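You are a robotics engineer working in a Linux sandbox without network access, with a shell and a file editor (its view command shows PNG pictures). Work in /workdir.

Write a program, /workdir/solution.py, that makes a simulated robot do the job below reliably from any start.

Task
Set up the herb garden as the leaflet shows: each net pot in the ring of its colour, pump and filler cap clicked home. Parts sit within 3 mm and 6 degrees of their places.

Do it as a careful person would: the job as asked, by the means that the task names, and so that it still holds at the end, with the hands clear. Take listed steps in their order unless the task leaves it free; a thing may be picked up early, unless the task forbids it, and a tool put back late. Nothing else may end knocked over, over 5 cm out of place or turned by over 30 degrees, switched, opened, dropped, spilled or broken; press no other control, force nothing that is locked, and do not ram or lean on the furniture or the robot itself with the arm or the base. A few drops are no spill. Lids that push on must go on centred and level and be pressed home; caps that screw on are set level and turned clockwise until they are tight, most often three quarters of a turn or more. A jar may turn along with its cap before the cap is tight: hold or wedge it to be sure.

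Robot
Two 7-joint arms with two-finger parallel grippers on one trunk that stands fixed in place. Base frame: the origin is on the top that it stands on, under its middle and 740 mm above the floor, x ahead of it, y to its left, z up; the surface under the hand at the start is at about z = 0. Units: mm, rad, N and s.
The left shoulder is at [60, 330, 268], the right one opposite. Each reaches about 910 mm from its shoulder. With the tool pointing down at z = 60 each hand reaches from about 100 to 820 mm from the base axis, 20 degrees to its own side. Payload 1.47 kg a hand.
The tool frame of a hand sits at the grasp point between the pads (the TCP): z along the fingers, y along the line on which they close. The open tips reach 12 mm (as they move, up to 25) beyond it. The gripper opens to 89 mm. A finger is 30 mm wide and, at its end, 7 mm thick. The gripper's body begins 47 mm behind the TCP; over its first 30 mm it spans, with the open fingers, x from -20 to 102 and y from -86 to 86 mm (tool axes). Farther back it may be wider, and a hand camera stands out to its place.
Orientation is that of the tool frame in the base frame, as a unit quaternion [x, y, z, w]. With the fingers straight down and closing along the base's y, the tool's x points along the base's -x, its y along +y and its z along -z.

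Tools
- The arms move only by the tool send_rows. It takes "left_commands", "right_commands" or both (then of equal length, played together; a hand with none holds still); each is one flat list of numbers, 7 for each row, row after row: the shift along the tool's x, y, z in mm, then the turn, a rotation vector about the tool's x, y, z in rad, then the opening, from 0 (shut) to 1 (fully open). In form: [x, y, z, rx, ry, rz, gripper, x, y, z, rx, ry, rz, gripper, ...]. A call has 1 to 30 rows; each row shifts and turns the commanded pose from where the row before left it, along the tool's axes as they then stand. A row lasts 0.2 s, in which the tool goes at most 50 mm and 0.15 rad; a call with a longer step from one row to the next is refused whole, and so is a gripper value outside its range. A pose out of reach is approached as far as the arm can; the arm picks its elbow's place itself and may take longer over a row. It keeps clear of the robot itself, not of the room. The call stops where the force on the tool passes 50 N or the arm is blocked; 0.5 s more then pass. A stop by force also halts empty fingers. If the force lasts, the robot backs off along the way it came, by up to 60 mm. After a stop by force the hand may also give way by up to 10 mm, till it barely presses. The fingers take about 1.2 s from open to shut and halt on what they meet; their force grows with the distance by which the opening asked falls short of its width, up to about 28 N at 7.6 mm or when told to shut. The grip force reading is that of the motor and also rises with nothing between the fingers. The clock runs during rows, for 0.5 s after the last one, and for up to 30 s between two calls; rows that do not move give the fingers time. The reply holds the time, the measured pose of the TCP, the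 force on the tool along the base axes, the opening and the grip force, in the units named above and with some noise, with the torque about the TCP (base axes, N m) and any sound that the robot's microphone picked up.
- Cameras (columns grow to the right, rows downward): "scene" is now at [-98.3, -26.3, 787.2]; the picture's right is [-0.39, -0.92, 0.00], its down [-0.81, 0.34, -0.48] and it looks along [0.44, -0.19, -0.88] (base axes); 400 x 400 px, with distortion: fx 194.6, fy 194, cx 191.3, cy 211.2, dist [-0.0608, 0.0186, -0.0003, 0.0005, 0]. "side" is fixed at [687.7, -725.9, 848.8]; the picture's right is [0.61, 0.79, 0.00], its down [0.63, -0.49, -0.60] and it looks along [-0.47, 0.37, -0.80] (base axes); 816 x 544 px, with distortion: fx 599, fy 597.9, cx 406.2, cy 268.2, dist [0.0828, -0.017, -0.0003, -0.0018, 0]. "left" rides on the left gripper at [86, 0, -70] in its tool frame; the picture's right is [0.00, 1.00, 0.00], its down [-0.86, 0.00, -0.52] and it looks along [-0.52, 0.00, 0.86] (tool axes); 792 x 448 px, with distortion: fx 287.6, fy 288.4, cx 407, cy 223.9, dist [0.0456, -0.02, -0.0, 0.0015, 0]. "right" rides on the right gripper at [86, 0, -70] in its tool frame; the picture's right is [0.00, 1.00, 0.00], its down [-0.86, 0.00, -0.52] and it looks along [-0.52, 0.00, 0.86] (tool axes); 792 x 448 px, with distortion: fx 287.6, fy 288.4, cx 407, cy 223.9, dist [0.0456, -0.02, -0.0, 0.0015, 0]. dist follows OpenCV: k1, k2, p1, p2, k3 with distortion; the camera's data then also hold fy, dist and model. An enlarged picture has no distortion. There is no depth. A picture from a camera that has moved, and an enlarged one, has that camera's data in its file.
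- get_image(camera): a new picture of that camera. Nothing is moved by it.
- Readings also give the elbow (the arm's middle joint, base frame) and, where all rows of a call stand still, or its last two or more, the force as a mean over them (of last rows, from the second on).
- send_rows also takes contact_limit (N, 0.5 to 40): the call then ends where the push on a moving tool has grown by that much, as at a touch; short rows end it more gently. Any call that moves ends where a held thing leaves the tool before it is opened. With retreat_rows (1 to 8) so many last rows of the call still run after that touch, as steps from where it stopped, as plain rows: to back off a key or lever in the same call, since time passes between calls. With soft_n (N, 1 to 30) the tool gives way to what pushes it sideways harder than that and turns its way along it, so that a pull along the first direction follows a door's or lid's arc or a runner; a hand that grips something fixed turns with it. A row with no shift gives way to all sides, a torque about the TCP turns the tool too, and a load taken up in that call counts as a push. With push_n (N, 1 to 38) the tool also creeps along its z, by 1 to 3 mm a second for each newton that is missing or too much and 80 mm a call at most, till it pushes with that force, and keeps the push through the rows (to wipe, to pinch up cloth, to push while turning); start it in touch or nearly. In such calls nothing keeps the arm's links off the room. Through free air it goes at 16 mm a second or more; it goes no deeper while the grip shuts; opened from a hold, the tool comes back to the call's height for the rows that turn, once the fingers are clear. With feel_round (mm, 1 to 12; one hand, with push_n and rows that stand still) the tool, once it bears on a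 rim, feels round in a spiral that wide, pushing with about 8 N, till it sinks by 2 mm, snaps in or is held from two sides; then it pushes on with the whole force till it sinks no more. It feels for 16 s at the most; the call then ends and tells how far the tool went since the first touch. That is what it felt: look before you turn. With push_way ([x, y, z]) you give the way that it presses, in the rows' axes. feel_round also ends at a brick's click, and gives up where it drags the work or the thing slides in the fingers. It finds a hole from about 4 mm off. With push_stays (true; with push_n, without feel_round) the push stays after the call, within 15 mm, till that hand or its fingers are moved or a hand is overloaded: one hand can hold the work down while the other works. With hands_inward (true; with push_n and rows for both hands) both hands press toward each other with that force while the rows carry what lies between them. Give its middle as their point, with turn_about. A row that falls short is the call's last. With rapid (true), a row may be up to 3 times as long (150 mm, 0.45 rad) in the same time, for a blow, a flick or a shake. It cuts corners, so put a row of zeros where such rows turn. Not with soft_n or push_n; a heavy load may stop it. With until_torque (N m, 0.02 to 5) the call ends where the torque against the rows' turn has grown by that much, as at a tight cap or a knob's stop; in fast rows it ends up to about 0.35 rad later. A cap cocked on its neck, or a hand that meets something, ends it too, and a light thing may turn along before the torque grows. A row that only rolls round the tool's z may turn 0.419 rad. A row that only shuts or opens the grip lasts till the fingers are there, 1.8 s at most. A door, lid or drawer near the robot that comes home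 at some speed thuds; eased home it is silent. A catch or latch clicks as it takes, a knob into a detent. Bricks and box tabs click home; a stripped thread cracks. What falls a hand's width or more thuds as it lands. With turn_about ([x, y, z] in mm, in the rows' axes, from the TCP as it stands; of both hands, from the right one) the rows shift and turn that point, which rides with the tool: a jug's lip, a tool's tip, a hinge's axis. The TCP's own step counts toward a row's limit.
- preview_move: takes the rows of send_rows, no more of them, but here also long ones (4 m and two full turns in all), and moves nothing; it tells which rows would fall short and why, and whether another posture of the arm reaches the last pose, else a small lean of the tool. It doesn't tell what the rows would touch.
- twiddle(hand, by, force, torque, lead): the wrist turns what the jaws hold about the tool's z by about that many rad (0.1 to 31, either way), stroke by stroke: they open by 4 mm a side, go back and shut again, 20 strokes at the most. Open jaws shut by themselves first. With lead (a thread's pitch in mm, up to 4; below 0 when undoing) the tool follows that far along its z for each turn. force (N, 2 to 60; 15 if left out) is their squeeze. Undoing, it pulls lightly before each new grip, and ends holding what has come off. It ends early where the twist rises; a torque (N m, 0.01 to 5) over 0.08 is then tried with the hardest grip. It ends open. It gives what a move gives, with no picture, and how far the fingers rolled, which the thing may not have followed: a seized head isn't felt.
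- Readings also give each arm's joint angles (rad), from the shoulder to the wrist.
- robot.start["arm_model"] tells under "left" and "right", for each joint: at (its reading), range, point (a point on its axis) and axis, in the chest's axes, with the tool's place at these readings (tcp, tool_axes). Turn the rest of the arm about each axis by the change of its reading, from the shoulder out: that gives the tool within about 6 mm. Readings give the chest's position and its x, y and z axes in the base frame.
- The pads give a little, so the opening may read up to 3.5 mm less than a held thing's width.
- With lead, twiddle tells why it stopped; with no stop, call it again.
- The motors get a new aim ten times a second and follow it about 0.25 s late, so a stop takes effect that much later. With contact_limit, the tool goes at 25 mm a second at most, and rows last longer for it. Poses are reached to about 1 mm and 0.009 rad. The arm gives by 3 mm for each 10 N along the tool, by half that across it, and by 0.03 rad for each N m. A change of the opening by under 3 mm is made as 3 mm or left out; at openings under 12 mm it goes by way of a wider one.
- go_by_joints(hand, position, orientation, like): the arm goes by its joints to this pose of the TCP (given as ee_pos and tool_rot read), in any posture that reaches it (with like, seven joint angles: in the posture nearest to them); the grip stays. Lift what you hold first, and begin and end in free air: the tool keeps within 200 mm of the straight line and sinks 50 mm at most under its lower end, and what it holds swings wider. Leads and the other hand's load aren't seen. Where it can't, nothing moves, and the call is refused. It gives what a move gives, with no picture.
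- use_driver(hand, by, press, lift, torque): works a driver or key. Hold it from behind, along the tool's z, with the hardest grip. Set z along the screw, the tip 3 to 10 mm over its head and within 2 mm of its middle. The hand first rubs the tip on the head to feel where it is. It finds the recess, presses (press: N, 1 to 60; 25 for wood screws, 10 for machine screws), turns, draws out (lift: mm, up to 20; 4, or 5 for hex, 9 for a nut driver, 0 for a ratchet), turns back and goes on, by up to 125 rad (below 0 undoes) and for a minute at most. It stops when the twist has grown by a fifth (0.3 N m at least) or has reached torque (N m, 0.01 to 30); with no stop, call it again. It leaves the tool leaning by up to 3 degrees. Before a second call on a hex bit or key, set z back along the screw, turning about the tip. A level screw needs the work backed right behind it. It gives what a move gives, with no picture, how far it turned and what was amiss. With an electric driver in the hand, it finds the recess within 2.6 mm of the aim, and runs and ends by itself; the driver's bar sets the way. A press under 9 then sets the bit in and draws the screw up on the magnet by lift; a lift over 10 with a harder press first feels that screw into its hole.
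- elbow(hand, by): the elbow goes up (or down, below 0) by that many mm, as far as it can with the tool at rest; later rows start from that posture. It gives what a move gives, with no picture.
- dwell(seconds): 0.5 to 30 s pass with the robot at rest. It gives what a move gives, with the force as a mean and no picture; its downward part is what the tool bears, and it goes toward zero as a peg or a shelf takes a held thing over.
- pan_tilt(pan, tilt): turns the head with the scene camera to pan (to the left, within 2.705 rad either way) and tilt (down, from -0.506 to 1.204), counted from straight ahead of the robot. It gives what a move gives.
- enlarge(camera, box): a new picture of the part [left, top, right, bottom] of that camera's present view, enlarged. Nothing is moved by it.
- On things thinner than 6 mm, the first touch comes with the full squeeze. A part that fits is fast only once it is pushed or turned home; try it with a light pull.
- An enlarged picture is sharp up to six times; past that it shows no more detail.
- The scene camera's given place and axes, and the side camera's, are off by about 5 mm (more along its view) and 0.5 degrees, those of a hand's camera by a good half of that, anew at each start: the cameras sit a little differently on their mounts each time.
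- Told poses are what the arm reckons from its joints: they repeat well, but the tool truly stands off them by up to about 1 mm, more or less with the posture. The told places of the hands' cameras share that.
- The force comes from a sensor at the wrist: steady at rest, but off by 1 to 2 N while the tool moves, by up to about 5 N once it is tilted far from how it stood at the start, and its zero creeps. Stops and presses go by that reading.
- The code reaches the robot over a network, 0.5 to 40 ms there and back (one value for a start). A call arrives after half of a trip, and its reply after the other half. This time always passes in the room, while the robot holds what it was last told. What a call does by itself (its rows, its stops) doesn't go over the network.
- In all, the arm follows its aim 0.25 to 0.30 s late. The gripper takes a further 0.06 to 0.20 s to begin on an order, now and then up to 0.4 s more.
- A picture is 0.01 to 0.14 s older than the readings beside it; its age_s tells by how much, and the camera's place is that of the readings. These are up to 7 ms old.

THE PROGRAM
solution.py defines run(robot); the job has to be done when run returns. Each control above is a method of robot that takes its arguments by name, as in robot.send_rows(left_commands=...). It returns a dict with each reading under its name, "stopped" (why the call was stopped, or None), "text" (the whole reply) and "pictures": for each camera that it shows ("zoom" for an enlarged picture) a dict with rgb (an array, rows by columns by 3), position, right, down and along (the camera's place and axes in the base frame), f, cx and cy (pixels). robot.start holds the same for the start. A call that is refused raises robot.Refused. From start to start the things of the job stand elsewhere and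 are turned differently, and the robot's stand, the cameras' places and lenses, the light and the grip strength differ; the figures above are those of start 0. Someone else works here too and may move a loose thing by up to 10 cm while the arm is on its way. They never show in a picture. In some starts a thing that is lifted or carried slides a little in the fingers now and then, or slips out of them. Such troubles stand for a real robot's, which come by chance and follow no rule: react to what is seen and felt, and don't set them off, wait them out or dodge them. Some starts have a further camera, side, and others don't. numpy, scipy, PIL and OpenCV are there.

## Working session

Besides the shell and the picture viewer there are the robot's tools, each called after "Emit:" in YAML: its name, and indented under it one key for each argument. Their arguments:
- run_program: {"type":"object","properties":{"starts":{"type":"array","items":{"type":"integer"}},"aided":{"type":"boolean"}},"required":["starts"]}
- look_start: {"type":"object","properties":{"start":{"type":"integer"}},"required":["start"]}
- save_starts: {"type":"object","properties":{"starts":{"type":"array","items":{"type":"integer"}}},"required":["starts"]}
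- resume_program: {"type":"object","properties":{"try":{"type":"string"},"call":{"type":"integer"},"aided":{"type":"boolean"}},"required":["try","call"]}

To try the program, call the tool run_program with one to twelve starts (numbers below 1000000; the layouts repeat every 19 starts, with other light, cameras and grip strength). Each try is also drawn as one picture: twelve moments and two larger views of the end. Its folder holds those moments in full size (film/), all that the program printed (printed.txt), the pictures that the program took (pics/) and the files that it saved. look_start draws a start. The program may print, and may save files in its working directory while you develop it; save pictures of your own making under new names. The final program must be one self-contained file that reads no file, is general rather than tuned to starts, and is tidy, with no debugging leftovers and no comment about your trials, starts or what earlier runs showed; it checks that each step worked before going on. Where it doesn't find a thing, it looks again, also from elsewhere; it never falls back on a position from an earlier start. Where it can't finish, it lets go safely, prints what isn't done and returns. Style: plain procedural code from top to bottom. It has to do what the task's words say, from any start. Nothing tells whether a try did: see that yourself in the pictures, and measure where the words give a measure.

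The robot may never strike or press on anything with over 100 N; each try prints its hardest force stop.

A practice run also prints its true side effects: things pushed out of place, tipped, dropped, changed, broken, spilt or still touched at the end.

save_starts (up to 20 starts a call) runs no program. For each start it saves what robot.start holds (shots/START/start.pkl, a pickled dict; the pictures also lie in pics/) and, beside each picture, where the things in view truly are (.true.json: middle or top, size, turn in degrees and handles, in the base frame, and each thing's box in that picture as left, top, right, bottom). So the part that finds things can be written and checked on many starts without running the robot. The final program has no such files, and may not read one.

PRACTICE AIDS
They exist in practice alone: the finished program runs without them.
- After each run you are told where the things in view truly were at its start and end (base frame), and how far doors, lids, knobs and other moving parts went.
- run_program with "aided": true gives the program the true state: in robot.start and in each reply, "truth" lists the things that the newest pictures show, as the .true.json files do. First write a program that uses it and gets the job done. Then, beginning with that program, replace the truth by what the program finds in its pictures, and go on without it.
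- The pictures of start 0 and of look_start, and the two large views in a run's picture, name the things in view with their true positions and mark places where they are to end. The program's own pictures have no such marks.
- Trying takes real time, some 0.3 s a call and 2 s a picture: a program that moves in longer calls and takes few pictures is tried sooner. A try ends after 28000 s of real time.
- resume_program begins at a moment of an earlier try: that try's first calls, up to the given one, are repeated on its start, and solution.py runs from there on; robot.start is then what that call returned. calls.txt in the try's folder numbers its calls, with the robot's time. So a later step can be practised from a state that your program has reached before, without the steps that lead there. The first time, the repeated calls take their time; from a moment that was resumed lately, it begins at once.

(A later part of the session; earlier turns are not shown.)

```bash
cd /workdir; cat src/e_world.py
```

```text
# ---------------------------------------------------------------- what stands where

ROUND = ("float", "pump", "pot", "plug", "dome", "cap")


def scenery(*apart_from):
    """Kind and pose of all that is known to stand on the table."""
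    return state.fixtures + [(part.kind, part.pose) for part in state.parts.values()
                             if part.pose is not None and part.name not in [each.name for each in apart_from]]


def goal_of(part):
    """Where a part is to end. Plugs and domes have play, which makes up for half of the deck's own in the tank."""
    base = state.parts[part.base]
    goal = base.pose @ part.seat
    if part.kind in ("plug", "dome") and base.done:
        goal[:2, 3] = (goal + goal_of(base) @ part.seat)[:2, 3] / 2
    return goal


def lose(part):
    """Notes that a part has to be looked for, round the place where it was."""
    part.pose, part.last_pose, part.done = None, part.pose, False


def move_assembly(pose):
    """Notes a new pose of the tank; all that is fitted to it goes along."""
    change = pose @ inverse(state.parts["tank"].pose)
    for part in state.parts.values():
        if part.done or part.kind == "tank":
            part.pose = change @ part.pose


def take_view(hand, points=None):
    """Enlarges the part of the hand camera's picture that holds the points, or else all that is above the fingers."""
    lens = state.robot.start["pictures"][hand]
    size, centre = np.array(lens["rgb"].shape[1::-1]), np.array([lens["cx"], lens["cy"]])
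    if points is None:
        spot, half = centre * [1, 0], 0.31 * size
    else:
        local = apply(inverse(tool_pose(hand) @ state.camera_on_tool[hand] @ state.mount[hand]), points)
        pixels = np.clip(centre + lens["f"] * local[:, :2] / np.maximum(local[:, 2:], 10), 0, size)
        spot = (pixels.min(0) + pixels.max(0)) / 2
        half = size / 2 * np.clip(1.1 * (np.ptp(pixels, axis=0) / size).max(), 0.3, 1)
    spot = np.clip(spot, half, size - half)
    box = [int(x) for x in (*(spot - half), *(spot + half))]
    return make_view(hand, state.robot.enlarge(camera=hand, box=box)["pictures"]["zoom"], jaw_width(hand))


def showing(views, kind, pose):
    least = 0.3 if len(views) > 1 else 0.12
    return [view for view in views if in_sight(view, apply(pose, SHAPES[kind]["points"][::3])).mean() > least]


def merit(part, pose, views, blockers):
    """How well the views bear out a pose: 0 if they do not."""
    support = edge_support(part.kind, pose, views, blockers)
    share = colour_share(part.kind, part.colour, pose, views, blockers) if part.colour else 1
    return support + share if support > 0.42 and share > 0.25 and 1.5 * support + share > 1.23 else 0


def measure(part, guess, views, shift, turn, rough=1):
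    """Fits a part near a guess; gives the merit and the pose."""
    views = showing(views, part.kind, guess)
    if not views:
        return 0, guess
    blockers = in_the_way(part.kind, guess, views, scenery(part))
    turn = np.multiply(turn, (1, 1, part.kind not in ROUND))
    pose = fit(part.kind, guess, views, doubt(shift, turn, turn_axes=guess), blockers, rough)
    return merit(part, pose, views, blockers), pose


def ground_levels(spot):
    """The heights of the level surfaces on which a thing may rest at a spot."""
    for name, floor in (("deck", 5), ("tank", FLOOR_Z)):
        pose = state.parts[name].pose
        if pose is not None and (np.abs(apply(inverse(pose), spot)[:2]) < (56, 126)).all():
            return [pose[2, 3] + floor]
    return [0, 8]


def settled(part, pose):
    """The pose made exactly upright and set down on the ground, where it nearly is so."""
    if lean(pose) < 0.06:
        pose = nudged(part.kind, pose, np.r_[0, 0, 0, turn_between(pose[:3, 2], UP)])
    foot = apply(pose, SHAPES[part.kind]["corners"])[:, 2].min()
    gap = min((level - foot for level in ground_levels(pose[:3, 3])), key=abs)
    return shifted(pose, gap * UP) if part.kind in ROUND and abs(gap) < 5 else pose


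def guesses_for(part, views, area):
    """Rough poses of a part, each with the shift and the turns by which it may be off.

    A part that has been lost may have fallen onto other things and may lean in any way.
    """
    kind, others, guesses, lost = part.kind, scenery(part), [], part.last_pose is not None
    grounds = (4, 30, LEDGE_Z + 5, 85) if lost else (4,)
    if part.colour or kind == "post" and lost:
        open_to = ("tank", "dome") if kind == "pump" else ("tank", "deck", "dome") if kind in ROUND else ()
        known = [each for each in others if each[0] not in open_to]
        leanings = RESTS[kind] + (0.4, 0.8, 1.15, 1.95, 2.35, 2.75) * (lost and kind in ROUND)
        scored = [each for ground in grounds
                  for each in colour_guesses(kind, part.colour or "white", views, ground, leanings, area, known)]
        off = (6, (0.1, 0.1, 0.06)) if kind not in ROUND else (4, (0.15, 0.15, 0)) if lost else (3, (0.12, 0.05, 0))
        guesses += [(pose, *off) for score, pose in sorted(scored, key=lambda each: -each[0])[:8 * len(grounds)]]
    if not part.colour:
        free = area.copy()
        for other, pose in others:
            if other not in ("tank", "deck", "rack"):
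                paint(free, [plan_cells(apply(pose, solid)) for solid in SHAPES[other]["solids"]], 0)
        rise, top, turns, most, turn = {"deck": (16, 5, range(-180, 180, 4), 2, (0.005, 0.005, 0.03)),
                                        "post": (4, 170, range(-45, 45, 10), 8, (0.005, 0.005, 0.1)),
                                        "dome": (2, 34, [0], 6, 0.1)}[kind]
        for foot in np.add(grounds, rise):
            guesses += [(pose, 3, turn) for pose in
                        outline_guesses(kind, views, frame(foot * UP), foot + top, np.radians(turns), free, most)]
    return guesses


def search(part, views, area, least=0):
    """Looks for a part in the views, within an area of the plan, and notes where it is."""
    guesses = guesses_for(part, views, area)
    guesses += [(goal_of(each), 3, 0.05) for each in state.parts.values() if each.kind == part.kind and each.base
                and (each.base == "tank" or state.parts[each.base].done) and not each.done]
    found = [measure(part, guess, views, shift, turn, rough=2) for guess, shift, turn in guesses]
    taken = [middle(kind, pose) for kind, pose in scenery(part) if kind == part.kind]
    found = [(score, pose) for score, pose in found
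             if score > least and all(np.linalg.norm(middle(part.kind, pose) - spot) > 22 for spot in taken)]
    part.pose = settled(part, max(found, key=lambda each: each[0])[1]) if found else None
    return bool(found)


def find_tank(views):
    """The tank's pose, or None. Each view is judged by itself, as the cameras may not yet be calibrated."""
    found = [(0.55, None)]
    for guess in outline_guesses("tank", views, frame(), RIM_Z, np.radians(range(-180, 180, 4)), state.table, 2):
        for pose in (guess, guess @ frame(axes=about_z(np.pi))):
            seeing = showing(views, "tank", pose)
            pose = fit("tank", pose, seeing, doubt((3, 3, 0), (0, 0, 0.03)), rough=2)
            supports = [edge_support("tank", fit("tank", pose, [view], doubt((3, 3, 4), (0, 0, 0.01))), [view])
                        for view in seeing]
            found.append((sum(supports) / (len(supports) + 0.2), pose))
    return max(found, key=lambda each: each[0])[1]


def ring_colours(views):
    """The colour of each of the deck's rings."""
    shares = np.zeros((4, 4))
    for view in views:
        for row, y in enumerate(RING_Y):
            points = apply(state.parts["deck"].pose, circle(23, 5, RING_X, y))
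            columns, rows = project(view, points[in_sight(view, points)]).astype(int).T
            shares[row] += [colour_mask(view, colour)[rows, columns].sum() if len(rows) else 0
                            for colour in POT_COLOURS]
    return [POT_COLOURS[k] for k in linear_sum_assignment(shares, maximize=True)[1]]


# ---------------------------------------------------------------- keeping clear of things

def obstacles(things):
    """Points on the surfaces of the boards and the things."""
    cells = np.argwhere(state.boards[::3, ::3]) * 3
    boards = np.column_stack([PLAN_X[cells[:, 0]], PLAN_Y[cells[:, 1]], np.full(len(cells), 8.0)])
    return np.vstack([boards] + [apply(pose, SHAPES[kind]["skin"]) for kind, pose in things])


def hand_boxes(width, widest=None):
    return finger_boxes(width, widest) + [np.add(box, (-5, 5) * 3) for box in BODY_BOXES + CAMERA_BOXES]


def clearance(pose, boxes, points):
    """The least distance, up to 30 mm, from boxes that ride on the tool to the points and to the table."""
    low, high = np.reshape(boxes, (-1, 3, 2)).transpose(2, 0, 1)
    gap = min(30, (apply(pose, (low + high) / 2)[:, 2] - (high - low) / 2 @ np.abs(pose[2, :3])).min())
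    local = apply(inverse(pose), points)
    local = local[((local > low.min(0) - 30) & (local < high.max(0) + 30)).all(1)]
    for box_low, box_high in zip(low, high):
        outside = np.maximum(np.maximum(box_low - local, local - box_high), 0)
        gap = np.sqrt((outside * outside).sum(1).min(initial=max(gap, 0) ** 2))
    return gap


def routes(hand, start, goal):
    """Stations on ways up, across and down, ever higher, also by way of upright poses or back the way it came."""
    for back in ([], state.way_back[hand]):
        start = back[-1] if back else start
        for z in np.arange(min(start[2, 3], goal[2, 3]), 426, 25):
            up, over = (at_height(pose, max(z, pose[2, 3])) for pose in (start, goal))
            yield [*back, up, over]
            yield [*back, up, upright(hand, up), upright(hand, over), over]
            yield [*back, upright(hand, up), upright(hand, over)]


def travel(hand, goal):
    """Goes to a goal by the lowest route on which the hand and what it holds clear everything."""
    start, held = state.aim[hand], state.held if state.held and state.held.hand == hand else None
    boxes = hand_boxes(*sorted([jaw_width(hand), FULL_WIDTH * state.opening[hand]]))
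    points = obstacles([(kind, pose) for kind, pose in (scenery(held.part) if held else scenery())
                        if kind not in ("column", "pole")])
    if held:
        for solid in SHAPES[held.part.kind]["solids"]:
            corners = apply(held.pose, solid)
            boxes.append(np.column_stack([corners.min(0), corners.max(0)]).ravel())
    first, last = (min(20, clearance(pose, boxes, points) - 3) for pose in (start, goal))
    for stations in routes(hand, start, goal):
        legs = [(a, b, need) for a, b, need in zip([start, *stations], [*stations, goal],
                                                   [first, *[20] * (len(stations) - 1), last])
                if not np.allclose(a, b, atol=0.01)]
        if (all(clearance(pose, boxes, points) >= need for a, b, need in legs[::-1] for pose in [a, *arc(hand, a, b)])
                and in_reach(hand, *stations, goal)):
            if np.linalg.norm(goal[:2, 3] - start[:2, 3]) > 100:
                state.way_back[hand] = stations[::-1]
            return follow(hand, [pose for a, b, _ in legs for pose in [*arc(hand, a, b), b]][:-1] or [goal])
    raise Trouble(f"the {hand} hand has no free way")


def park(hand):
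    goal = pointing_down((230, 600 * SIDE[hand], 380), np.pi)
    if np.linalg.norm(state.aim[hand][:3, 3] - goal[:3, 3]) > 10:
        travel(hand, goal)


def untwist(hand):
    """Gives an arm its plain posture back once it has wound itself up about the upper arm."""
    if abs(state.reading[hand + "_joint angles"][2]) > 1.2:
        park(hand)
        _, azimuth, _, roll, *_ = polar(hand, tool_pose(hand))
        like = np.multiply(state.reading[hand + "_joint angles"], (0, 1, 0, 1, 0, 1, 0))
        like[0], like[6] = -SIDE[hand] * azimuth, SIDE[hand] * roll
        with suppress(state.robot.Refused):
            state.reading = state.robot.go_by_joints(hand=hand, position=state.reading[hand + "_ee_pos"],
                                                     orientation=state.reading[hand + "_tool_rot"], like=like.tolist())
            state.aim[hand] = tool_pose(hand)


def make_room(hand):
    """Sends the other hand out of the way."""
    park(OTHER[hand])


# ---------------------------------------------------------------- looking round

SURVEY = ((280, 560, 380, 0), (280, 330, 380, 0), (260, 60, 380, 0),
          (410, 60, 380, 0.3), (410, 330, 380, 0.3), (410, 560, 380, 0.3))
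SECOND_SURVEY = ((400, 670, 330, 0.15), (400, 450, 330, 0.15), (400, 190, 330, 0.15),
                 (230, 150, 300, -0.15), (320, 400, 300, -0.15), (200, 620, 300, -0.15))


def survey(stations):
    """Views of the whole table."""
    views = []
    for hand in HANDS:
        make_room(hand)
        for x, y, z, pitch in stations:
            try:
                travel(hand, pointing_down((x, SIDE[hand] * y, z), np.pi, pitch))
                views.append(take_view(hand))
            except Trouble:
                continue
    return views


def viewpoint(hand, spot, roll, distance):
    """The tool pose from which the camera sees a spot just above the fingers."""
    pose = pointing_down((0, 0, 0), np.arctan2(*(spot[:2] - SHOULDER[hand])[::-1]) + np.pi + roll)
    return shifted(pose, spot - apply(pose @ state.camera_on_tool[hand], distance * unit(np.array([0, -0.2, 1]))))


def views_round(hand, spot, stations):
    """Views of a spot from above, each with a roll of the wrist and a distance."""
    views = []
    for roll, distance in stations:
        try:
            travel(hand, viewpoint(hand, spot, roll, distance))
            views.append(take_view(hand))
        except Trouble:
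            continue
    return views


def nearer_hand(spot):
    return "left" if spot[1] > 0 else "right"


def look_at(part):
    """Brings a hand's camera over a part; gives the hand."""
    spot = middle(part.kind, part.pose)
    for hand in sorted(HANDS, key=lambda hand: np.linalg.norm(spot[:2] - SHOULDER[hand])):
        make_room(hand)
        for roll in (0, 1, -1):
            try:
                travel(hand, viewpoint(hand, spot, roll, 230))
                return hand
            except Trouble:
                continue
    raise Trouble(f"no hand can look at the {part.name}")


def look_round(spot, distance):
    make_room(nearer_hand(spot))
    return views_round(nearer_hand(spot), spot, [(roll, distance) for roll in (-1.0, 0.0, 1.0)])


def area_round(spot, radius):
    return state.table * (np.hypot(PLAN_X[:, None] - spot[0], PLAN_Y - spot[1]) < radius)


def search_and_confirm(part, views, area):
    """Looks for a part in the views and then, from near by, at each place where it seems to be."""
    for _ in range(3):
        if not search(part, views, area):
            break
        spot = middle(part.kind, part.pose)
        if search(part, look_round(spot, 260) or views, area_round(spot, 50), least=1.3 if part.colour else 1.55):
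            return True
        area = area * (1 - area_round(spot, 30))
    return False


def find_again(part):
    """Looks for a part round the place where it was, then over the whole table."""
    views, area = [], state.table
    for stations in (None, SURVEY, SECOND_SURVEY):
        if stations:
            views, area = views + survey(stations), state.table
        elif part.last_pose is not None:
            spot = middle(part.kind, part.last_pose) * [1, 1, 0] + 30 * UP
            views, area = look_round(spot, 400), area_round(spot, 220)
        if part.kind != "tank":
            if views and search_and_confirm(part, views, area):
                return
        elif (pose := find_tank(views)) is not None:
            part.pose = part.last_pose
            return move_assembly(pose)
    raise Hopeless(f"the {part.name} is not to be seen")


def get_bearings():
    """Finds the tank, calibrates the cameras on it and then finds everything else."""
    tank = state.parts["tank"]
    views = survey(SURVEY)
    tank.pose = find_tank(views)
    if tank.pose is None:
        views += survey(SECOND_SURVEY)
        tank.pose = find_tank(views)
    if tank.pose is None:
        raise Hopeless("the tank is not to be seen")
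    state.white = {hand: white_point(views, tank.pose) for hand in HANDS}
    search(state.parts["post"], views, state.table)
    leaflet = tank.pose @ frame((208, 0, 0))
    state.fixtures.append(("leaflet", fit("leaflet", leaflet, views, doubt((6, 6, 0), (0, 0, 0.01)), rough=2)))
    for hand in HANDS[::-1]:
        make_room(hand)
        stations = [(roll, distance) for k, roll in enumerate((-2.3, -0.8, 0.8, 2.3))
                    for distance in (410, 190)[::(-1) ** k]]
        own = views_round(hand, apply(tank.pose, RIM_Z * UP), stations)
        own += showing([view for view in views if view["hand"] == hand], "tank", tank.pose)
        tank.pose = calibrate(hand, tank.pose, own)
        state.white[hand] = white_point(own, tank.pose)
    map_table(views, tank.pose)
    for stations in (None, SECOND_SURVEY):
        missing = [part for part in state.parts.values() if part.pose is None or part.name == "post" and not stations]
        views += survey(stations) if missing and stations else []
        for part in missing:
            search(part, views, state.table)
    if state.parts["post"].pose is not None:
        state.fixtures.append(("rack", state.parts["post"].pose))
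    if state.parts["deck"].pose is None:
        raise Hopeless("the deck is not to be seen")
    state.rings = ring_colours(views)
```

```bash
cd /workdir; cat src/f_plan.py
```

```text
# ---------------------------------------------------------------- choosing how to hold a part

# Where the fingertips lie on each kind of part, and how wide it is there.
HOLDS = {"float": [((0, 0, 50), 6), ((0, 0, 10), 24)], "pump": [((0, 0, 12), 32), ((0, 0, 17), 32)],
         "pot": [((0, 0, 36), 42), ((0, 0, 31), 42)], "plug": [((0, 0, 44.5), 28.4), ((0, 0, 34), 28.4)],
         "dome": [((0, 0, 14), 50)], "cap": [((0, 0, 7.5), 24.8), ((0, 0, 11), 24.8)],
         "post": [((0, 0, 142), 16), ((0, 0, 115), 16), ((0, 0, 85), 16)],
         "deck": [((-44, 0, 11.5), 11.2)], "lamp": [((-16, 0, -13), 24.6), ((-16, 0, -8), 24.6), ((-6, 0, -9), 24.6)]}
# Further holds for parts that stand on their heads.
FOOT_HOLDS = {"pot": [((0, 0, 14), 30.2)], "cap": [((0, 0, 9), 24.8)]}
BACK_OFF = 70.0
JAW_GAPS = (8.0, 4.0)
LEAST_ROOM = 1.2
# A part may be let go this far above its place, should the fingertips come down first.
LEEWAY = 2.5 * UP


def grips(kind, pitches):
    """Ways to hold a part: the tool's pose on it and its width. With a positive pitch the camera is uppermost."""
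    found, holds = [], HOLDS[kind] + FOOT_HOLDS.get(kind, []) * (max(pitches) > 2)
    sides = {"deck": (np.pi / 2, -np.pi / 2), "lamp": (np.pi, 0)}.get(kind, (0,))
    for pitch, (rank, (point, width)), side in product(pitches, enumerate(holds), sides):
        if kind == "deck":
            point = point + 15 * abs(pitch) * UP
        if kind == "post" and pitch > 0.6:
            point = np.add(point, (15 * abs(np.cos(pitch)) - 5.5, 0, 0))
        pose = backed_off(pointing_down(point, side, pitch), tip_reach(width))
        if clearance(shifted(pose, 500 * UP), hand_boxes(width + 2 * JAW_GAPS[1]), SHAPES[kind]["skin"] + 500 * UP) > 2:
            found.append(SimpleNamespace(pose=pose, width=width, cost=4 * abs(pitch - pitches[0]) + 2 * rank))
    return found


def end_grips(kind):
    """Ways to hold a round part by its two ends."""
    length = np.ptp(SHAPES[kind]["corners"][:, 2])
    across = backed_off(pointing_down((-5, 0, length / 2), 0, np.pi / 2), tip_reach(length))
    return [SimpleNamespace(width=length, cost=0, pose=across @ frame(axes=about_z(roll)))
            for roll in (np.pi / 2, -np.pi / 2)]


def spun(kind, pose):
    """All the poses in which a part looks the same."""
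    if kind in ROUND:
        pose = frame(pose[:3, 3], about_z(np.arctan2(pose[1, 2], pose[0, 2])) @ about_y(lean(pose)))
    count = 24 if kind in ROUND else 4 if kind == "post" else 1
    ends = [pose, pose @ frame(170 * UP, about_y(np.pi))] if kind == "post" else [pose]
    return [end @ frame(axes=about_z(2 * np.pi * k / count)) for end in ends for k in range(count)]


def backed_off(pose, by=BACK_OFF):
    return pose @ frame(-by * UP)


def strain(hand, pose):
    """How awkward a tool pose is for the arm; infinite if it is not worth asking about."""
    radius, _, _, roll, _, inward = polar(hand, pose)
    wrist = apply(pose, -250 * UP)
    wrist_radius = np.linalg.norm(wrist[:2] - SHOULDER[hand])
    intrusion = max(0, 260 - np.linalg.norm(pose[:2, 3] - SHOULDER[OTHER[hand]]))
    if (abs(roll) > 2.8 or pose[2, 2] > -0.15 or not 162 < wrist_radius < 700 or np.hypot(*wrist[:2]) < 90
            or intrusion and pose[0, 3] < 170
            or any(np.allclose(pose, failed, atol=(0.2, 0.2, 0.2, 15)) for failed in state.failed[hand])):
        return np.inf
    cramped = max(0, 230 - min(radius, wrist_radius)) / 50
    return ((0.3 + cramped) * roll ** 2 + max(0, 220 - wrist_radius, wrist_radius - 600) / 15
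            + 5 * max(0, -inward - 0.3) + intrusion / 25)


def jaw_gap(pose, width, points):
    """How wide the jaws can stand off a part on the way in or out, and the clearance that this leaves."""
    def room(gap):
        boxes, least = hand_boxes(width - 2, width + 2 * gap), 30
        for by in (0, 12, 35, BACK_OFF):
            least = min(least, clearance(backed_off(pose, by), boxes, points)) if least > 0 else 0
        return least
    narrow = room(JAW_GAPS[1])
    return (JAW_GAPS[0] if narrow and room(JAW_GAPS[0]) >= min(narrow, 4) - 0.1 else JAW_GAPS[1]), narrow


def rated(hand, poses, width, points):
    """Those of the tool poses that keep clear of the points, each with its cost, the cheapest first."""
    result = []
    for pose in poses:
        cost = strain(hand, pose)
        if cost < np.inf:
            gap, room = jaw_gap(pose, width, points[np.linalg.norm(points - pose[:3, 3], axis=1) < 380])
            if room > LEAST_ROOM:
                result.append((cost + 12 / room + 2 * (gap < JAW_GAPS[0]), pose))
    return sorted(result, key=lambda each: each[0])


def first_in_reach(hand, choices, spare=1):
    """The first of a few rated poses that the hand can reach, with some way to spare, and lift from; or None."""
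    for _, pose in choices[:4]:
        make_room(hand)
        steps, inward = np.linspace(0, BACK_OFF, 6), np.r_[spare * unit(SHOULDER[hand] - pose[:2, 3]), 0]
        way_in, way_up = [backed_off(pose, by) for by in steps[::-1]], [shifted(pose, inward + by * UP) for by in steps]
        if in_reach(hand, *way_in, *way_up, skip=1):
            return pose
    return None


def best_pose(hand, poses, width, points):
    return first_in_reach(hand, rated(hand, poses, width, points))


def free_spots(hand, part, points):
    """Spots of bare table with room round them, the more so beside tall things; the handiest come first."""
    size = SHAPES[part.kind]["radius"]
    bare = cv2.erode(state.bare * state.table, disc(2 * size + 10))[::15, ::15]
    to_edge = CELL * cv2.distanceTransform(np.pad(state.table, 1), cv2.DIST_L2, 3)[1:-1:15, 1:-1:15][bare > 0]
    spots = np.array([plan_point(15 * index, 0) for index in np.argwhere(bare)]).reshape(-1, 3)
    radii = np.linalg.norm(spots[:, :2] - SHOULDER[hand], axis=1)
    tall = points[points[:, 2] > 10][::4]
    room = np.array([(np.linalg.norm(tall[:, :2] - spot[:2], axis=1) - 0.4 * tall[:, 2]).min() for spot in spots])
    cost = (np.linalg.norm(spots - part.pose[:3, 3], axis=1) + np.abs(radii - 400)
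            - 3 * np.minimum(room - size, 60) - 3 * np.minimum(to_edge, 120))
    usable = (radii > 290) & (radii < 600) & (spots[:, 0] > 120) & (room > size + 12)
    return spots[usable][np.argsort(cost[usable])]


def ways_to(hand, kind, pose, grip, points):
    """The rated tool poses in which a grip meets a part at a pose."""
    return rated(hand, [each @ grip.pose for each in spun(kind, pose)], grip.width, points)


def stopover(hand, part, grip, leaning, points):
    """A pose on a free spot in which the grip can leave the part; if lying, so that it can be stood up from there."""
    for spot in free_spots(hand, part, points)[:60]:
        towards = np.arctan2(*(SHOULDER[hand] - spot[:2])[::-1])
        for turn in (0, 0.8, -0.8, 1.6, -1.6) if leaning else (np.pi,):
            rest = resting(part.kind, spot, leaning, towards + turn)
            poses = [shifted(each @ grip.pose, LEEWAY) for each in spun(part.kind, rest)[::1 if leaning else 2]]
            choices = rated(hand, [pose for pose in poses if strain(hand, pose) < 2.5], grip.width, points)[:1]
            if choices and leaning:
                onward = (way for each in grips(part.kind, (1.1, 0.8))
                          for way in ways_to(hand, part.kind, rest, each, points))
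                choices = choices if any(cost < 10 for cost, _ in onward) else []
            pose = first_in_reach(hand, choices)
            if pose is not None:
                return shifted(pose, -LEEWAY) @ inverse(grip.pose)
    return None


def stages(part):
    """What to try for a part, in turn: how it is to lean at a stopover (None: straight to its seat), and grips."""
    kind, slight = part.kind, (0, 0.25, -0.25, 0.45, -0.45)
    if kind == "post":
        return [(None, grips(kind, slight + (0.95, 1.1, 1.25))), (1.57, grips(kind, (1.57, 1.3, 1.85)))]
    if kind not in ROUND:
        return [(None, grips(kind, slight)), (0, grips(kind, slight))]
    points, lying = obstacles(scenery(part)), np.pi / 2 if kind == "dome" else RESTS[kind][1]
    roomy = any(ways_to(hand, kind, goal_of(part), grip, points) for grip in grips(kind, (0,)) for hand in HANDS)
    return [(None, grips(kind, (0,) if roomy else slight)),
            (0, grips(kind, (0, -0.3, 0.3, -0.5, -0.65) if lean(part.pose) < 0.6 else (0.8, 0.95, 1.1, 1.25))),
            (0, grips(kind, (0.5, 0.65, 1.35))),
            (lying, grips(kind, (2.4, -2.4, 2, -2, 2.65, -2.65) if lean(part.pose) > 2 else (1.4, -1.4, 1.7, -1.7, 2, -2))),
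            (lying, end_grips(kind))]


def plan_move(part, to_try, ignoring=()):
    """Chooses hand, grip and tool pose for taking a part to its seat or to a stopover; None if there is no way."""
    points = obstacles(scenery(part, *ignoring))
    for leaning, some_grips in to_try:
        options = []
        for grip, hand in product(some_grips, HANDS):
            picks = ways_to(hand, part.kind, part.pose, grip, points)
            places = ways_to(hand, part.kind, goal_of(part), grip, points) if picks and leaning is None else [(0, None)]
            if picks and places:
                cost = picks[0][0] + places[0][0] + grip.cost + 1.5 * (state.aim[hand][2, 3] > 370)
                options.append((cost, hand, grip, picks, places))
        for spare, (_, hand, grip, picks, places) in product((12, 4), sorted(options, key=lambda option: option[0])):
            plan = SimpleNamespace(part=part, hand=hand, grip=grip, pick=first_in_reach(hand, picks, spare), rest=None)
            if plan.pick is not None and leaning is not None:
                plan.rest = stopover(hand, part, grip, leaning, points)
                if plan.rest is not None:
                    return plan
            elif plan.pick is not None and first_in_reach(hand, places, spare) is not None:
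                return plan
    return None


def plan_for(part):
    """The next move towards fitting a part: if it is hemmed in, that of a neighbour out of the way."""
    plan = plan_move(part, stages(part))
    if plan:
        return plan
    loose = [other for other in state.parts.values()
             if other is not part and other.kind in ROUND and other.pose is not None and not other.done]
    wish = plan_move(part, stages(part), ignoring=loose)
    for other in loose if wish else ():
        if jaw_gap(wish.pick, wish.grip.width, obstacles([(other.kind, other.pose)]))[1] <= LEAST_ROOM:
            plan = plan_move(other, stages(other)[1:])
            if plan:
                return plan
    state.failed = {hand: [] for hand in HANDS}
    lose(part)
    raise Trouble(f"no hand can get at the {part.name}")
```

```bash
cd /workdir; cat src/g_hand.py; cat tail.py
```

```text
# ---------------------------------------------------------------- handling the parts

# For each kind of part: how far above its seat it is free of everything, how near to its seat it is surely past the
# rim, and the push (N) that takes it home.
ENTRY = {"float": (14, 10, 5), "pump": (10, 7, 36), "deck": (22, 6, 8), "pot": (34, 24, 5), "plug": (42, 29, 5),
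         "dome": (22, 7, 5), "cap": (5.3, 3.7, 36), "post": (44.5, 31, 15), "lamp": (24, 17, 12)}
# Parts that fit so closely that they are lined up once more, at this height above their seats.
SNUG = {"deck": 14, "post": 47.5}
# The offsets from the measured seat at which a part is tried, one after the other.
AIMS = ((0, 0), (0, 0), (0.8, 0), (-0.8, 0), (0, 0.8), (0, -0.8), (0, 0), (0, 0))
CLICKING = ("pump", "cap")
DELICATE = ("pot", "plug", "dome")
# A squeezed plug looks narrower to the hand's camera, and a squeezed dome bulges.
SIZE_IN_GRIP = {"plug": 0.983, "dome": 1.006}


def corners_of(part, pose):
    return apply(pose, SHAPES[part.kind]["corners"])


def round_about(spot, radius):
    return spot + block(-radius, radius, -radius, radius, 0, 0)


def holding(hand):
    return jaw_width(hand) > FULL_WIDTH * state.opening[hand] + 1.2


def check_closely(hand, part):
    """Measures a part from where the hand is now; tells whether it is about where it was."""
    view = take_view(hand, corners_of(part, part.pose))
    turn = {"deck": (0.005, 0.005, 0.015), "post": (0.01, 0.01, 0.04), "lamp": 0.03}.get(part.kind, (0.07, 0.03, 0))
    score, pose = measure(part, part.pose, [view], (2.5, 2.5, 1), turn, rough=2)
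    if score:
        part.pose = pose
    return score > 0


def take(hand, part, grip, pick):
    """Takes a close look at a part, grips it and lifts it."""
    make_room(hand)
    state.failed[hand].append(pick)
    points, part.pose = obstacles(scenery(part)), pick @ inverse(grip.pose)
    opened = grip.width + 2 * jaw_gap(pick, grip.width, points)[0]
    state.opening[hand] = opened / FULL_WIDTH
    travel(hand, backed_off(pick))
    if not check_closely(hand, part):
        lose(part)
        raise Trouble(f"the {part.name} is not where it was")
    pick = part.pose @ grip.pose
    if not jaw_gap(pick, grip.width, points)[1]:
        raise Trouble(f"there is no room to grip the {part.name} so")
    follow(hand, line(state.aim[hand], backed_off(pick, 40)))
    play(hand, line(state.aim[hand], pick), contact_limit=5)
    if np.linalg.norm(tool_pose(hand)[:3, 3] - pick[:3, 3]) > 3.5:
        follow(hand, line(state.aim[hand], backed_off(pick)))
        raise Trouble(f"the fingers met something on the way to the {part.name}")
    set_jaws(hand, grip.width - (4 if part.kind in DELICATE else 10))
    if not holding(hand) or not grip.width - 4.5 < jaw_width(hand) < grip.width + 2:
        set_jaws(hand, max(opened, jaw_width(hand) + 6))
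        follow(hand, line(state.aim[hand], backed_off(pick)))
        raise Trouble(f"the fingers did not close on the {part.name}")
    state.failed[hand].pop()
    in_hand = inverse(tool_pose(hand)) @ part.pose
    state.held = SimpleNamespace(hand=hand, part=part, pose=in_hand, width=grip.width, origin=part.pose)
    follow(hand, line(state.aim[hand], shifted(state.aim[hand], 50 * UP), 15))


def measure_held(view):
    """Measures how the held part sits between the fingers, in which it may have slid."""
    held, tool, kind, eye = state.held, view["tool"], state.held.part.kind, camera(view)[:3, 3]

    def nearer(pose, ratio):
        return shifted(pose, (middle(kind, pose) - eye) * (ratio - 1))

    ratio, found = SIZE_IN_GRIP.get(kind, 1), []
    for scale in (0.5, 1, 3, 6):
        spread = doubt((2 * scale, 0.7, 2 * scale), (0.02, 0.03 * scale, 0.01), tool, tool)
        pose = fit(kind, nearer(tool @ held.pose, 1 / ratio), [view], spread, rough=2)
        found.append((edge_support(kind, pose, [view]) - 0.01 * scale, nearer(pose, ratio)))
    support, pose = max(found, key=lambda each: each[0])
    if support < 0.42 or not holding(held.hand):
        raise Trouble(f"the {held.part.name} is not to be seen between the fingers")
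    held.part.pose, held.pose = pose, inverse(tool) @ pose


def lower(hand, pose, force=4, step=40.0):
    """Lowers the tool until it bears on something with a force; gives how far above the pose that is."""
    play(hand, line(state.aim[hand], shifted(pose, -(0.4 * force + 3) * UP), step), contact_limit=force)
    return tool_pose(hand)[2, 3] - pose[2, 3]


def push_down(hand, pose, force):
    """Pushes straight down with a force for a while; gives how far above the pose that leaves the tool."""
    play(hand, [state.aim[hand]] * 5, push_n=force, push_way=list(-state.aim[hand][2, :3]))
    state.aim[hand] = tool_pose(hand)
    return tool_pose(hand)[2, 3] - pose[2, 3]


def work_in(hand, part, pose):
    """Lowers the held part and, unless it stays on the rim of its seat, presses it home; tells whether it is in."""
    _, rim, force = ENTRY[part.kind]
    state.snapped = False
    short = lower(hand, pose)
    if short > rim and not state.snapped:
        short = push_down(hand, pose, 5)
    if short > rim and not state.snapped:
        return False
    if part.kind in CLICKING or short > 2:
        lower(hand, pose, 12 if state.snapped else force, max(1.5, short / 15))
    part.clicked = state.snapped
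    return True


def let_go(hand):
    """Opens the jaws and backs off along the fingers."""
    held, pose = state.held, tool_pose(hand)
    held.part.pose, state.held = pose @ held.pose, None
    set_jaws(hand, held.width + 2 * jaw_gap(pose, held.width, obstacles(scenery(held.part)))[0])
    follow(hand, line(state.aim[hand], backed_off(state.aim[hand]), 20))


def set_down(hand, part, rest):
    """Puts the held part down on the table."""
    state.failed[hand].append(rest @ inverse(state.held.pose))
    travel(hand, shifted(state.failed[hand][-1], 30 * UP))
    state.failed[hand].pop()
    measure_held(take_view(hand, corners_of(part, tool_pose(hand) @ state.held.pose)))
    pose = rest @ inverse(state.held.pose)
    follow(hand, line(state.aim[hand], shifted(pose, 8 * UP)))
    if lower(hand, pose) > 2:
        lower(hand, pose)
    let_go(hand)
    part.pose = settled(part, part.pose)


def measure_base(part, view):
    """Measures afresh the tank and, where this part is fitted to another one, that too."""
    tank, base = state.parts["tank"], state.parts[part.base]
    level = frame(tank.pose[:3, 3], about_z(heading(tank.pose)))
    for scale in (1, 4):
        score, pose = measure(tank, level, [view], (1.5 * scale, 1.5 * scale, 1), (0.001, 0.001, 0.008 * scale), 2)
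        if score:
            move_assembly(pose)
            break
    else:
        lose(tank)
        raise Trouble("the tank is not where it was")
    if base is not tank:
        turn = (0.01, 0.01, 0.02) if base.kind == "post" else (0.0005, 0.0005, 0.004)
        score, pose = measure(base, goal_of(base), [view], (0.8, 0.8, 0.2), turn, rough=2)
        if not score:
            base.done = False
            raise Trouble(f"the {base.name} is not where it was")
        base.pose = pose


def line_up(hand, part):
    """Measures the held part and the tank's socket once more just above the rim, where their errors are alike."""
    held, tank, tool = state.held, state.parts["tank"], tool_pose(hand)
    points = round_about(apply(tank.pose, (SOCKET_X, 0, RIM_Z)), 20)
    view = take_view(hand, points if part.kind == "post" else np.vstack([points, corners_of(part, tool @ held.pose)]))
    pose = fit(part.kind, tool @ held.pose, [view], doubt((1, 0.7, 0.3), (0.005, 0.01, 0.01), tool, tool), rough=2)
    below = fit("tank", tank.pose, [view], doubt((1.5, 1.5, 0.3), (0.001, 0.001, 0.004)), [(part.kind, pose)], rough=2)
    if min(edge_support(part.kind, pose, [view]), edge_support("tank", below, [view], [(part.kind, pose)])) > 0.42:
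        held.pose = inverse(tool) @ pose
        move_assembly(below)


def insert(hand, part):
    """Carries the held part over its seat, measures both, and puts it in."""
    held, free, nearly_in = state.held, ENTRY[part.kind][0], shifted(goal_of(part), LEEWAY)
    pose = best_pose(hand, [each @ inverse(held.pose) for each in spun(part.kind, nearly_in)], held.width,
                     obstacles(scenery(part)))
    if pose is None:
        raise Trouble(f"the {part.name} cannot be put in from this grip")
    seat = inverse(nearly_in) @ pose @ held.pose
    aside = {"deck": 70 * goal_of(part)[:3, 0] + 25 * UP, "lamp": -75 * pose[:3, 0]}.get(part.kind, 0)
    travel(hand, shifted(pose, (free + 22) * UP + aside))
    for offset in AIMS:
        view = take_view(hand, np.vstack([corners_of(part, tool_pose(hand) @ held.pose),
                                          round_about(goal_of(part)[:3, 3] + free * UP, 60)]))
        measure_held(view)
        measure_base(part, view)
        pose = goal_of(part) @ seat @ inverse(held.pose)
        follow(hand, line(state.aim[hand], shifted(pose, (free + 22) * UP)))
        follow(hand, line(state.aim[hand], shifted(pose, (free + 5) * UP)))
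        if part.kind in SNUG:
            play(hand, line(state.aim[hand], shifted(pose, SNUG[part.kind] * UP)), contact_limit=4)
            line_up(hand, part)
        pose = shifted(goal_of(part) @ seat @ inverse(held.pose), (*offset, 0))
        follow(hand, [at_height(pose, state.aim[hand][2, 3])])
        if work_in(hand, part, pose):
            return let_go(hand)
        follow(hand, line(state.aim[hand], shifted(pose, (free + 22) * UP), 10))
        follow(hand, line(state.aim[hand], shifted(pose, (free + 22) * UP + aside)))
    raise Trouble(f"the {part.name} does not go in")


def press_home(hand, part):
    """Presses on the top of a part with the shut fingers."""
    top = SHAPES[part.kind]["corners"][:, 2].max() + tip_reach(0)
    poses = [each @ pointing_down(top * UP, 0) for each in spun(part.kind, part.pose)]
    pose = best_pose(hand, poses, 0, obstacles(scenery(part)))
    if pose is None:
        raise Trouble(f"the {hand} hand cannot press on the {part.name}")
    travel(hand, backed_off(pose, 50))
    set_jaws(hand, 0)
    follow(hand, line(state.aim[hand], backed_off(pose, 8)))
    lower(hand, pose)
    lower(hand, pose, 40, 1.5)
    follow(hand, line(state.aim[hand], backed_off(pose)))


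def in_its_seat(part, slack=0):
    goal = goal_of(part)
    off = middle(part.kind, part.pose) - middle(part.kind, goal)
    turn = min(angle_between(pose, goal) for pose in spun(part.kind, part.pose))
    askew = lean(inverse(goal) @ part.pose) if part.kind in ROUND else turn
    play_room = 2.3 if part.kind == "dome" and not part.done else 3.6
    return np.linalg.norm(off[:2]) < play_room and abs(off[2]) < 3 + slack and askew < 0.1


def seated(hand, part):
    """Looks whether a part is in its seat; one that clicks and has not yet done so is pressed home."""
    view = take_view(hand, np.vstack([corners_of(part, part.pose), round_about(goal_of(part)[:3, 3], 80)]))
    measure_base(part, view)
    home = measure(part, goal_of(part), [view], (1.5, 1.5, 0.4), 0.02, rough=2)
    astray = measure(part, part.pose, [view], 3, 0.06, rough=2)
    sunk = corners_of(part, goal_of(part))[:, 2].min() - corners_of(part, astray[1])[:, 2].min()
    score, part.pose = astray if astray[0] > home[0] + 0.06 and sunk < 2 else home
    if not score:
        lose(part)
        raise Trouble(f"the {part.name} is not in its seat")
    part.pose = min(spun(part.kind, part.pose), key=lambda pose: angle_between(pose, goal_of(part)))
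    if part.kind in CLICKING and not part.clicked and in_its_seat(part, slack=2):
        press_home(hand, part)
        part.clicked = True
        return seated(hand, part)
    return in_its_seat(part)


def free_the_hand():
    """After a trouble: puts the held part down again, or else notes where it has slipped out."""
    held, hand = state.held, state.held.hand
    try:
        if holding(hand):
            grip, rest = SimpleNamespace(pose=inverse(held.pose), width=held.width), None
            if held.part.kind == "post":
                rest = stopover(hand, held.part, grip, 0, obstacles(scenery(held.part)))
            return set_down(hand, held.part, held.origin if rest is None else rest)
    except Trouble as trouble:
        print(trouble)
    if state.held:
        state.held = None
        if holding(hand):
            lower(hand, shifted(state.aim[hand], -300 * UP))
            set_jaws(hand, held.width + 12)
        held.part.pose = tool_pose(hand) @ held.pose
        play(hand, line(state.aim[hand], backed_off(state.aim[hand]), 20))
    lose(held.part)


def install(part):
    """Brings a part to its seat, by way of stopovers if it cannot be gripped as it lies, and checks it there."""
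    tank, base = state.parts["tank"], state.parts[part.base]
    for _ in range(12):
        try:
            if state.held:
                free_the_hand()
            for hand in HANDS:
                untwist(hand)
            if tank.pose is None:
                find_again(tank)
            if base is not tank and not base.done:
                install(base)
            if part.pose is None:
                find_again(part)
            if part.done or in_its_seat(part, slack=2 * (part.kind in CLICKING)):
                hand = look_at(part)
            else:
                plan = plan_for(part)
                hand = plan.hand
                take(hand, plan.part, plan.grip, plan.pick)
                if plan.rest is not None:
                    set_down(hand, plan.part, plan.rest)
                    continue
                insert(hand, part)
            part.done = seated(hand, part)
            if part.done:
                return
        except Trouble as trouble:
            print(trouble)
    raise Hopeless(f"the {part.name} could not be fitted")


# ---------------------------------------------------------------- the job

def list_parts():
    """The parts, in the order in which they are looked for."""
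    names = [("tank", "tank", None), ("deck", "deck", None), ("post", "post", None)]
    names += [(f"{colour} pot", "pot", colour) for colour in POT_COLOURS] + [("float", "float", "red")]
    names += [(f"plug {k}", "plug", "brown") for k in range(1, 5)]
    names += [("cap", "cap", "blue"), ("pump", "pump", "black and blue"), ("lamp", "lamp", "white and green")]
    names += [(f"dome {k}", "dome", None) for k in range(1, 5)]
    return {name: SimpleNamespace(name=name, kind=kind, colour=colour, pose=None, last_pose=None, base=None,
                                  done=False, clicked=False) for name, kind, colour in names}


def list_steps():
    """The parts in the order of the leaflet, each with its seat on the part that takes it.

    Those that are easily knocked come up again, for a second look, before they are covered.
    """
    pots = [(f"{colour} pot", "deck", (RING_X, y, -29)) for colour, y in zip(state.rings, RING_Y)]
    plugs = [(f"plug {k}", "deck", (RING_X, y, -27)) for k, y in enumerate(RING_Y, 1)]
    domes = [(f"dome {k}", "deck", (RING_X, y, 5)) for k, y in enumerate(RING_Y, 1)]
    steps = [("float", "tank", CUP_AT), ("pump", "tank", PEG_AT), ("float", "tank", CUP_AT),
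             ("deck", "tank", (0, 0, LEDGE_Z)), *pots, *plugs, *domes,
             ("cap", "deck", np.subtract(FILLER_AT, 5.3 * UP)), ("post", "tank", (SOCKET_X, 0, SOCKET_Z)), *domes,
             ("lamp", "post", (0, 0, 184))]
    for name, base, position in steps:
        state.parts[name].base, state.parts[name].seat = base, frame(position)
    return [state.parts[name] for name, _, _ in steps]


def begin(robot):
    state.robot, state.reading, state.held, state.snapped = robot, robot.start, None, False
    state.aim = {hand: tool_pose(hand) for hand in HANDS}
    state.opening = {hand: 1.0 for hand in HANDS}
    state.failed = {hand: [] for hand in HANDS}
    state.way_back = {hand: [] for hand in HANDS}
    state.mount = {hand: np.eye(4) for hand in HANDS}
    state.camera_on_tool = {hand: inverse(tool_pose(hand)) @ camera_pose(robot.start["pictures"][hand])
                            for hand in HANDS}
    state.parts = list_parts()
    state.fixtures = [("pole", frame())] + [("column", frame((*SHOULDER[hand], 0))) for hand in HANDS]
    state.table = np.ones((len(PLAN_X), len(PLAN_Y)), np.uint8)
    state.boards = 0 * state.table
    for hand in HANDS:
        unwind = about_z(-0.3 * SIDE[hand] * state.reading[hand + "_joint angles"][-1])
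        x, y, _ = state.aim[hand][:3, 3]
        follow(hand, line(state.aim[hand], frame((x, y, 380), unwind @ state.aim[hand][:3, :3])))


def run(robot):
    begin(robot)
    try:
        get_bearings()
        for part in list_steps():
            install(part)
    except (Trouble, Hopeless) as trouble:
        print(trouble)
    for hand in HANDS:
        try:
            if state.held:
                free_the_hand()
            park(hand)
        except Trouble as trouble:
            print(trouble)
    undone = [part.name for part in state.parts.values() if not part.done and part.kind != "tank"]
    print("Not done: " + ", ".join(undone) if undone else "The herb garden is set up.")


# ---------------------------------------------------------------- development tail
import pickle as _pk, time as _tm, os as _os, traceback as _tb, builtins as _b
_LOG=open('log.txt','w'); _D=SimpleNamespace(calls=0,n=0,depth=0)
def _P(p): return 'None' if p is None else f"{p[:3,3].round(1).tolist()} yaw {np.degrees(heading(p)):.1f} lean {np.degrees(lean(p)):.1f}"
def _log(*a): _b.print(f"[{_D.calls} {state.reading['time_s']:.0f}s]",*a,file=_LOG,flush=True)
def print(*a): _log('PRINT',*a); _b.print(*a)
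class _Proxy:
    def __init__(s,r): s._r=r; s.start=r.start; s.Refused=r.Refused
    def __getattr__(s,n):
        f=getattr(s._r,n)
        def g(**k):
            _D.calls+=1; r=f(**k)
            if n=='enlarge': _D.truth=r.get('truth')
            if n=='send_rows':
                h='left' if 'left_commands' in k else 'right'; o={a:b for a,b in k.items() if 'commands' not in a and a!='push_way'}
                t=r['text']; extra=[l for l in t.split('\n') if not re.match(r'(time_s|left_|right_|chest|head)',l)]
                if 'push_n' in o or r['stopped'] and 'as was asked' not in t or 'heard' in t or 'short' in t:
                    _log('   rows',o,'pos',r[h+'_ee_pos'],'F',r[h+'_force'],'w',r[h+'_gripper_width'],'|',' '.join(extra)[:330])
            if n=='go_by_joints': _log('   UNTWIST',k['hand'],r[k['hand']+'_joint angles'],r['text'][-100:].replace('\n',' ') if r['stopped'] else '')
            if n=='preview_move' and 'fall short' in r['text']: _log('   preview',r['text'][r['text'].find('fall short'):][:130])
            return r
        return g
def _wrap(name,after=None,before=None):
    f=globals()[name]
    def g(*a,**k):
        t=_tm.process_time()
        if before: before(*a,**k)
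        try: r=f(*a,**k)
        except Trouble as e: _log('  !!',name,e); raise
        if after: after(r,_tm.process_time()-t,*a,**k)
        return r
    globals()[name]=g
def _saveview(v,t,hand,points=None):
    _D.n+=1; v['id']=_D.n; _D.view=v; _D.over=v['rgb'].copy()
    _pk.dump(dict(view={k:x for k,x in v.items() if k not in('smooth','hsv')},mount=state.mount,white=getattr(state,'white',None),truth=getattr(_D,'truth',None),scenery=scenery(),width=jaw_width(hand),held=state.held and (state.held.part.kind,state.held.pose)),open(f'v{_D.n:03d}.pkl','wb'))
_wrap('take_view',_saveview)
def _T(kind,pose):
    T=getattr(_D,'truth',None)
    if isinstance(T,dict): T=T.get('things')
    T=[t for t in T or [] if t['name'].endswith(kind)]
    if not T: return ''
    m=middle(kind,pose); t=min(T,key=lambda t:np.linalg.norm(m-t['centre']))
    return f"| err {(m-t['centre']).round(1).tolist()} true z {t['foot_top_z']} tilt {t['tilt']}"
def _over(kind,pose,v,blockers):
    e=edges_in_view(kind,pose,v,blockers)
    for u in (e['pixels'] if e else []): cv2.circle(_D.over,(int(u[0]*8),int(u[1]*8)),6,(255,0,255),-1,cv2.LINE_AA,3)
    cv2.imwrite(f"o{v['id']:03d}.jpg",_D.over[...,::-1])
    _pk.dump((kind,pose),open(f"f{v['id']:03d}_{kind}.pkl",'wb'))
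def _merit(r,t,part,pose,views,blockers):
    if len(views)==1 and views[0] is _D.view:
        v=views[0]; _over(part.kind,pose,v,blockers)
        _log(f"   v{v['id']} {part.name} e{edge_support(part.kind,pose,views,blockers):.2f} m{r:.2f}",_P(pose),_T(part.kind,pose) if v is _D.view else '')
_wrap('merit',_merit)
_wrap('search',lambda r,t,part,*a,**k:_log(' search',part.name,_P(part.pose),f'{t:.1f}s'))
_wrap('calibrate',lambda r,t,h,tank,views:_log(' calibrate',h,len(views),state.mount[h][:3,3].round(1),(rotvec(state.mount[h])*1000).round(1),_P(r)))
_wrap('plan_move',lambda r,t,part,goal,**k:_log(' plan',part.name,_P(part.pose),'->',*([r.hand,'w',r.grip.width,'pitch %.2f'%np.arctan2(r.grip.pose[2,0],-r.grip.pose[2,2]),'polar',polar(r.hand,r.pick).round(2).tolist(),'rest',_P(r.rest)] if r else ['NONE']),f'{t:.1f}s'))
_wrap('set_jaws',lambda r,t,h,w:state.reading[h+'_grip_force']>3 and _log(f'   jaws {w:.1f} ->',jaw_width(h),state.reading[h+'_grip_force']))
def _mh0(view): _D.h0=state.held.pose
def _mh(r,t,view):
    k=state.held.part.kind; p=state.held.part.pose; _over(k,p,view,()); _log(f"   v{view['id']} in hand e{edge_support(k,p,[view]):.2f} d",(middle(k,state.held.pose)-middle(k,_D.h0)).round(1),(rotvec(state.held.pose@inverse(_D.h0))*1000).round(),_T(k,p))
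_wrap('measure_held',_mh,_mh0)
def _lu0(h,part): _D.l0=goal_of(part)@inverse(state.held.pose)
_wrap('line_up',lambda r,t,h,part:_log(f"   v{_D.n} line_up",(apply(goal_of(part)@inverse(state.held.pose)@inverse(_D.l0),goal_of(part)[:3,3])-goal_of(part)[:3,3]).round(2)),_lu0)
_wrap('lower',lambda r,t,h,p,*a:_log('   lower',*a,'off',(tool_pose(h)[:3,3]-p[:3,3]).round(2),'F',state.reading[h+'_force'],'' if state.reading['stopped'] else 'NOSTOP'))
_wrap('seated',lambda r,t,v,part:_log('  seated',part.name,r,(middle(part.kind,inverse(goal_of(part))@part.pose)-SHAPES[part.kind]['middle']).round(1),'lean %.1f'%np.degrees(lean(part.pose))))
_wrap('travel',lambda r,t,h,g:abs(state.reading[h+'_joint angles'][2])>0.8 and _log('   joints',h,polar(h,g).round(1).tolist()[:4],state.reading[h+'_joint angles']))
_wrap('find_tank',lambda r,t,v:_log(' search tank',_P(r),f'{t:.1f}s'))
def _snap(part):
    _log('== install',part.name+'?'*bool(part.done))
    _pk.dump({k:v for k,v in vars(state).items() if k not in('robot','reading')}|{'_name':part.name,'_n':_D.n,'_calls':_D.calls,'_lens':{h:{k:(v if k!='rgb' else v.shape) for k,v in state.robot.start['pictures'][h].items()} for h in HANDS}},open(f"s{_D.calls:04d}.pkl",'wb'))
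_wrap('install',None,_snap)
_run=run
def run(robot):
    robot=_Proxy(robot)
    try:
        if not _RESUME: return _run(robot)
        import base64,zlib
        S=_pk.loads(zlib.decompress(base64.b64decode(_RESUME))); name=S.pop('_name'); _D.n=S.pop('_n'); _D.calls=S.pop('_calls'); lens=S.pop('_lens')
        rd=dict(robot.start); robot.start=dict(rd,pictures={h:dict(l,rgb=np.zeros(l['rgb'],np.uint8)) for h,l in lens.items()})
        state.snapped=False; state.way_back={h:[] for h in HANDS}; vars(state).update(S); state.robot,state.reading=robot,rd
        for p in state.parts.values(): vars(p).update({**dict(last_pose=None,base=None,done=False,clicked=False),**vars(p)})
        steps=list_steps(); k=[p.name for p in steps].index(name); k=[i for i,p in enumerate(steps) if p.name==name][-1] if state.parts[name].done else k
        for part in steps[k:k+_COUNT]:
            install(part)
    except Exception:
        _log(_tb.format_exc()); _b.print(_tb.format_exc()[-200:])
```

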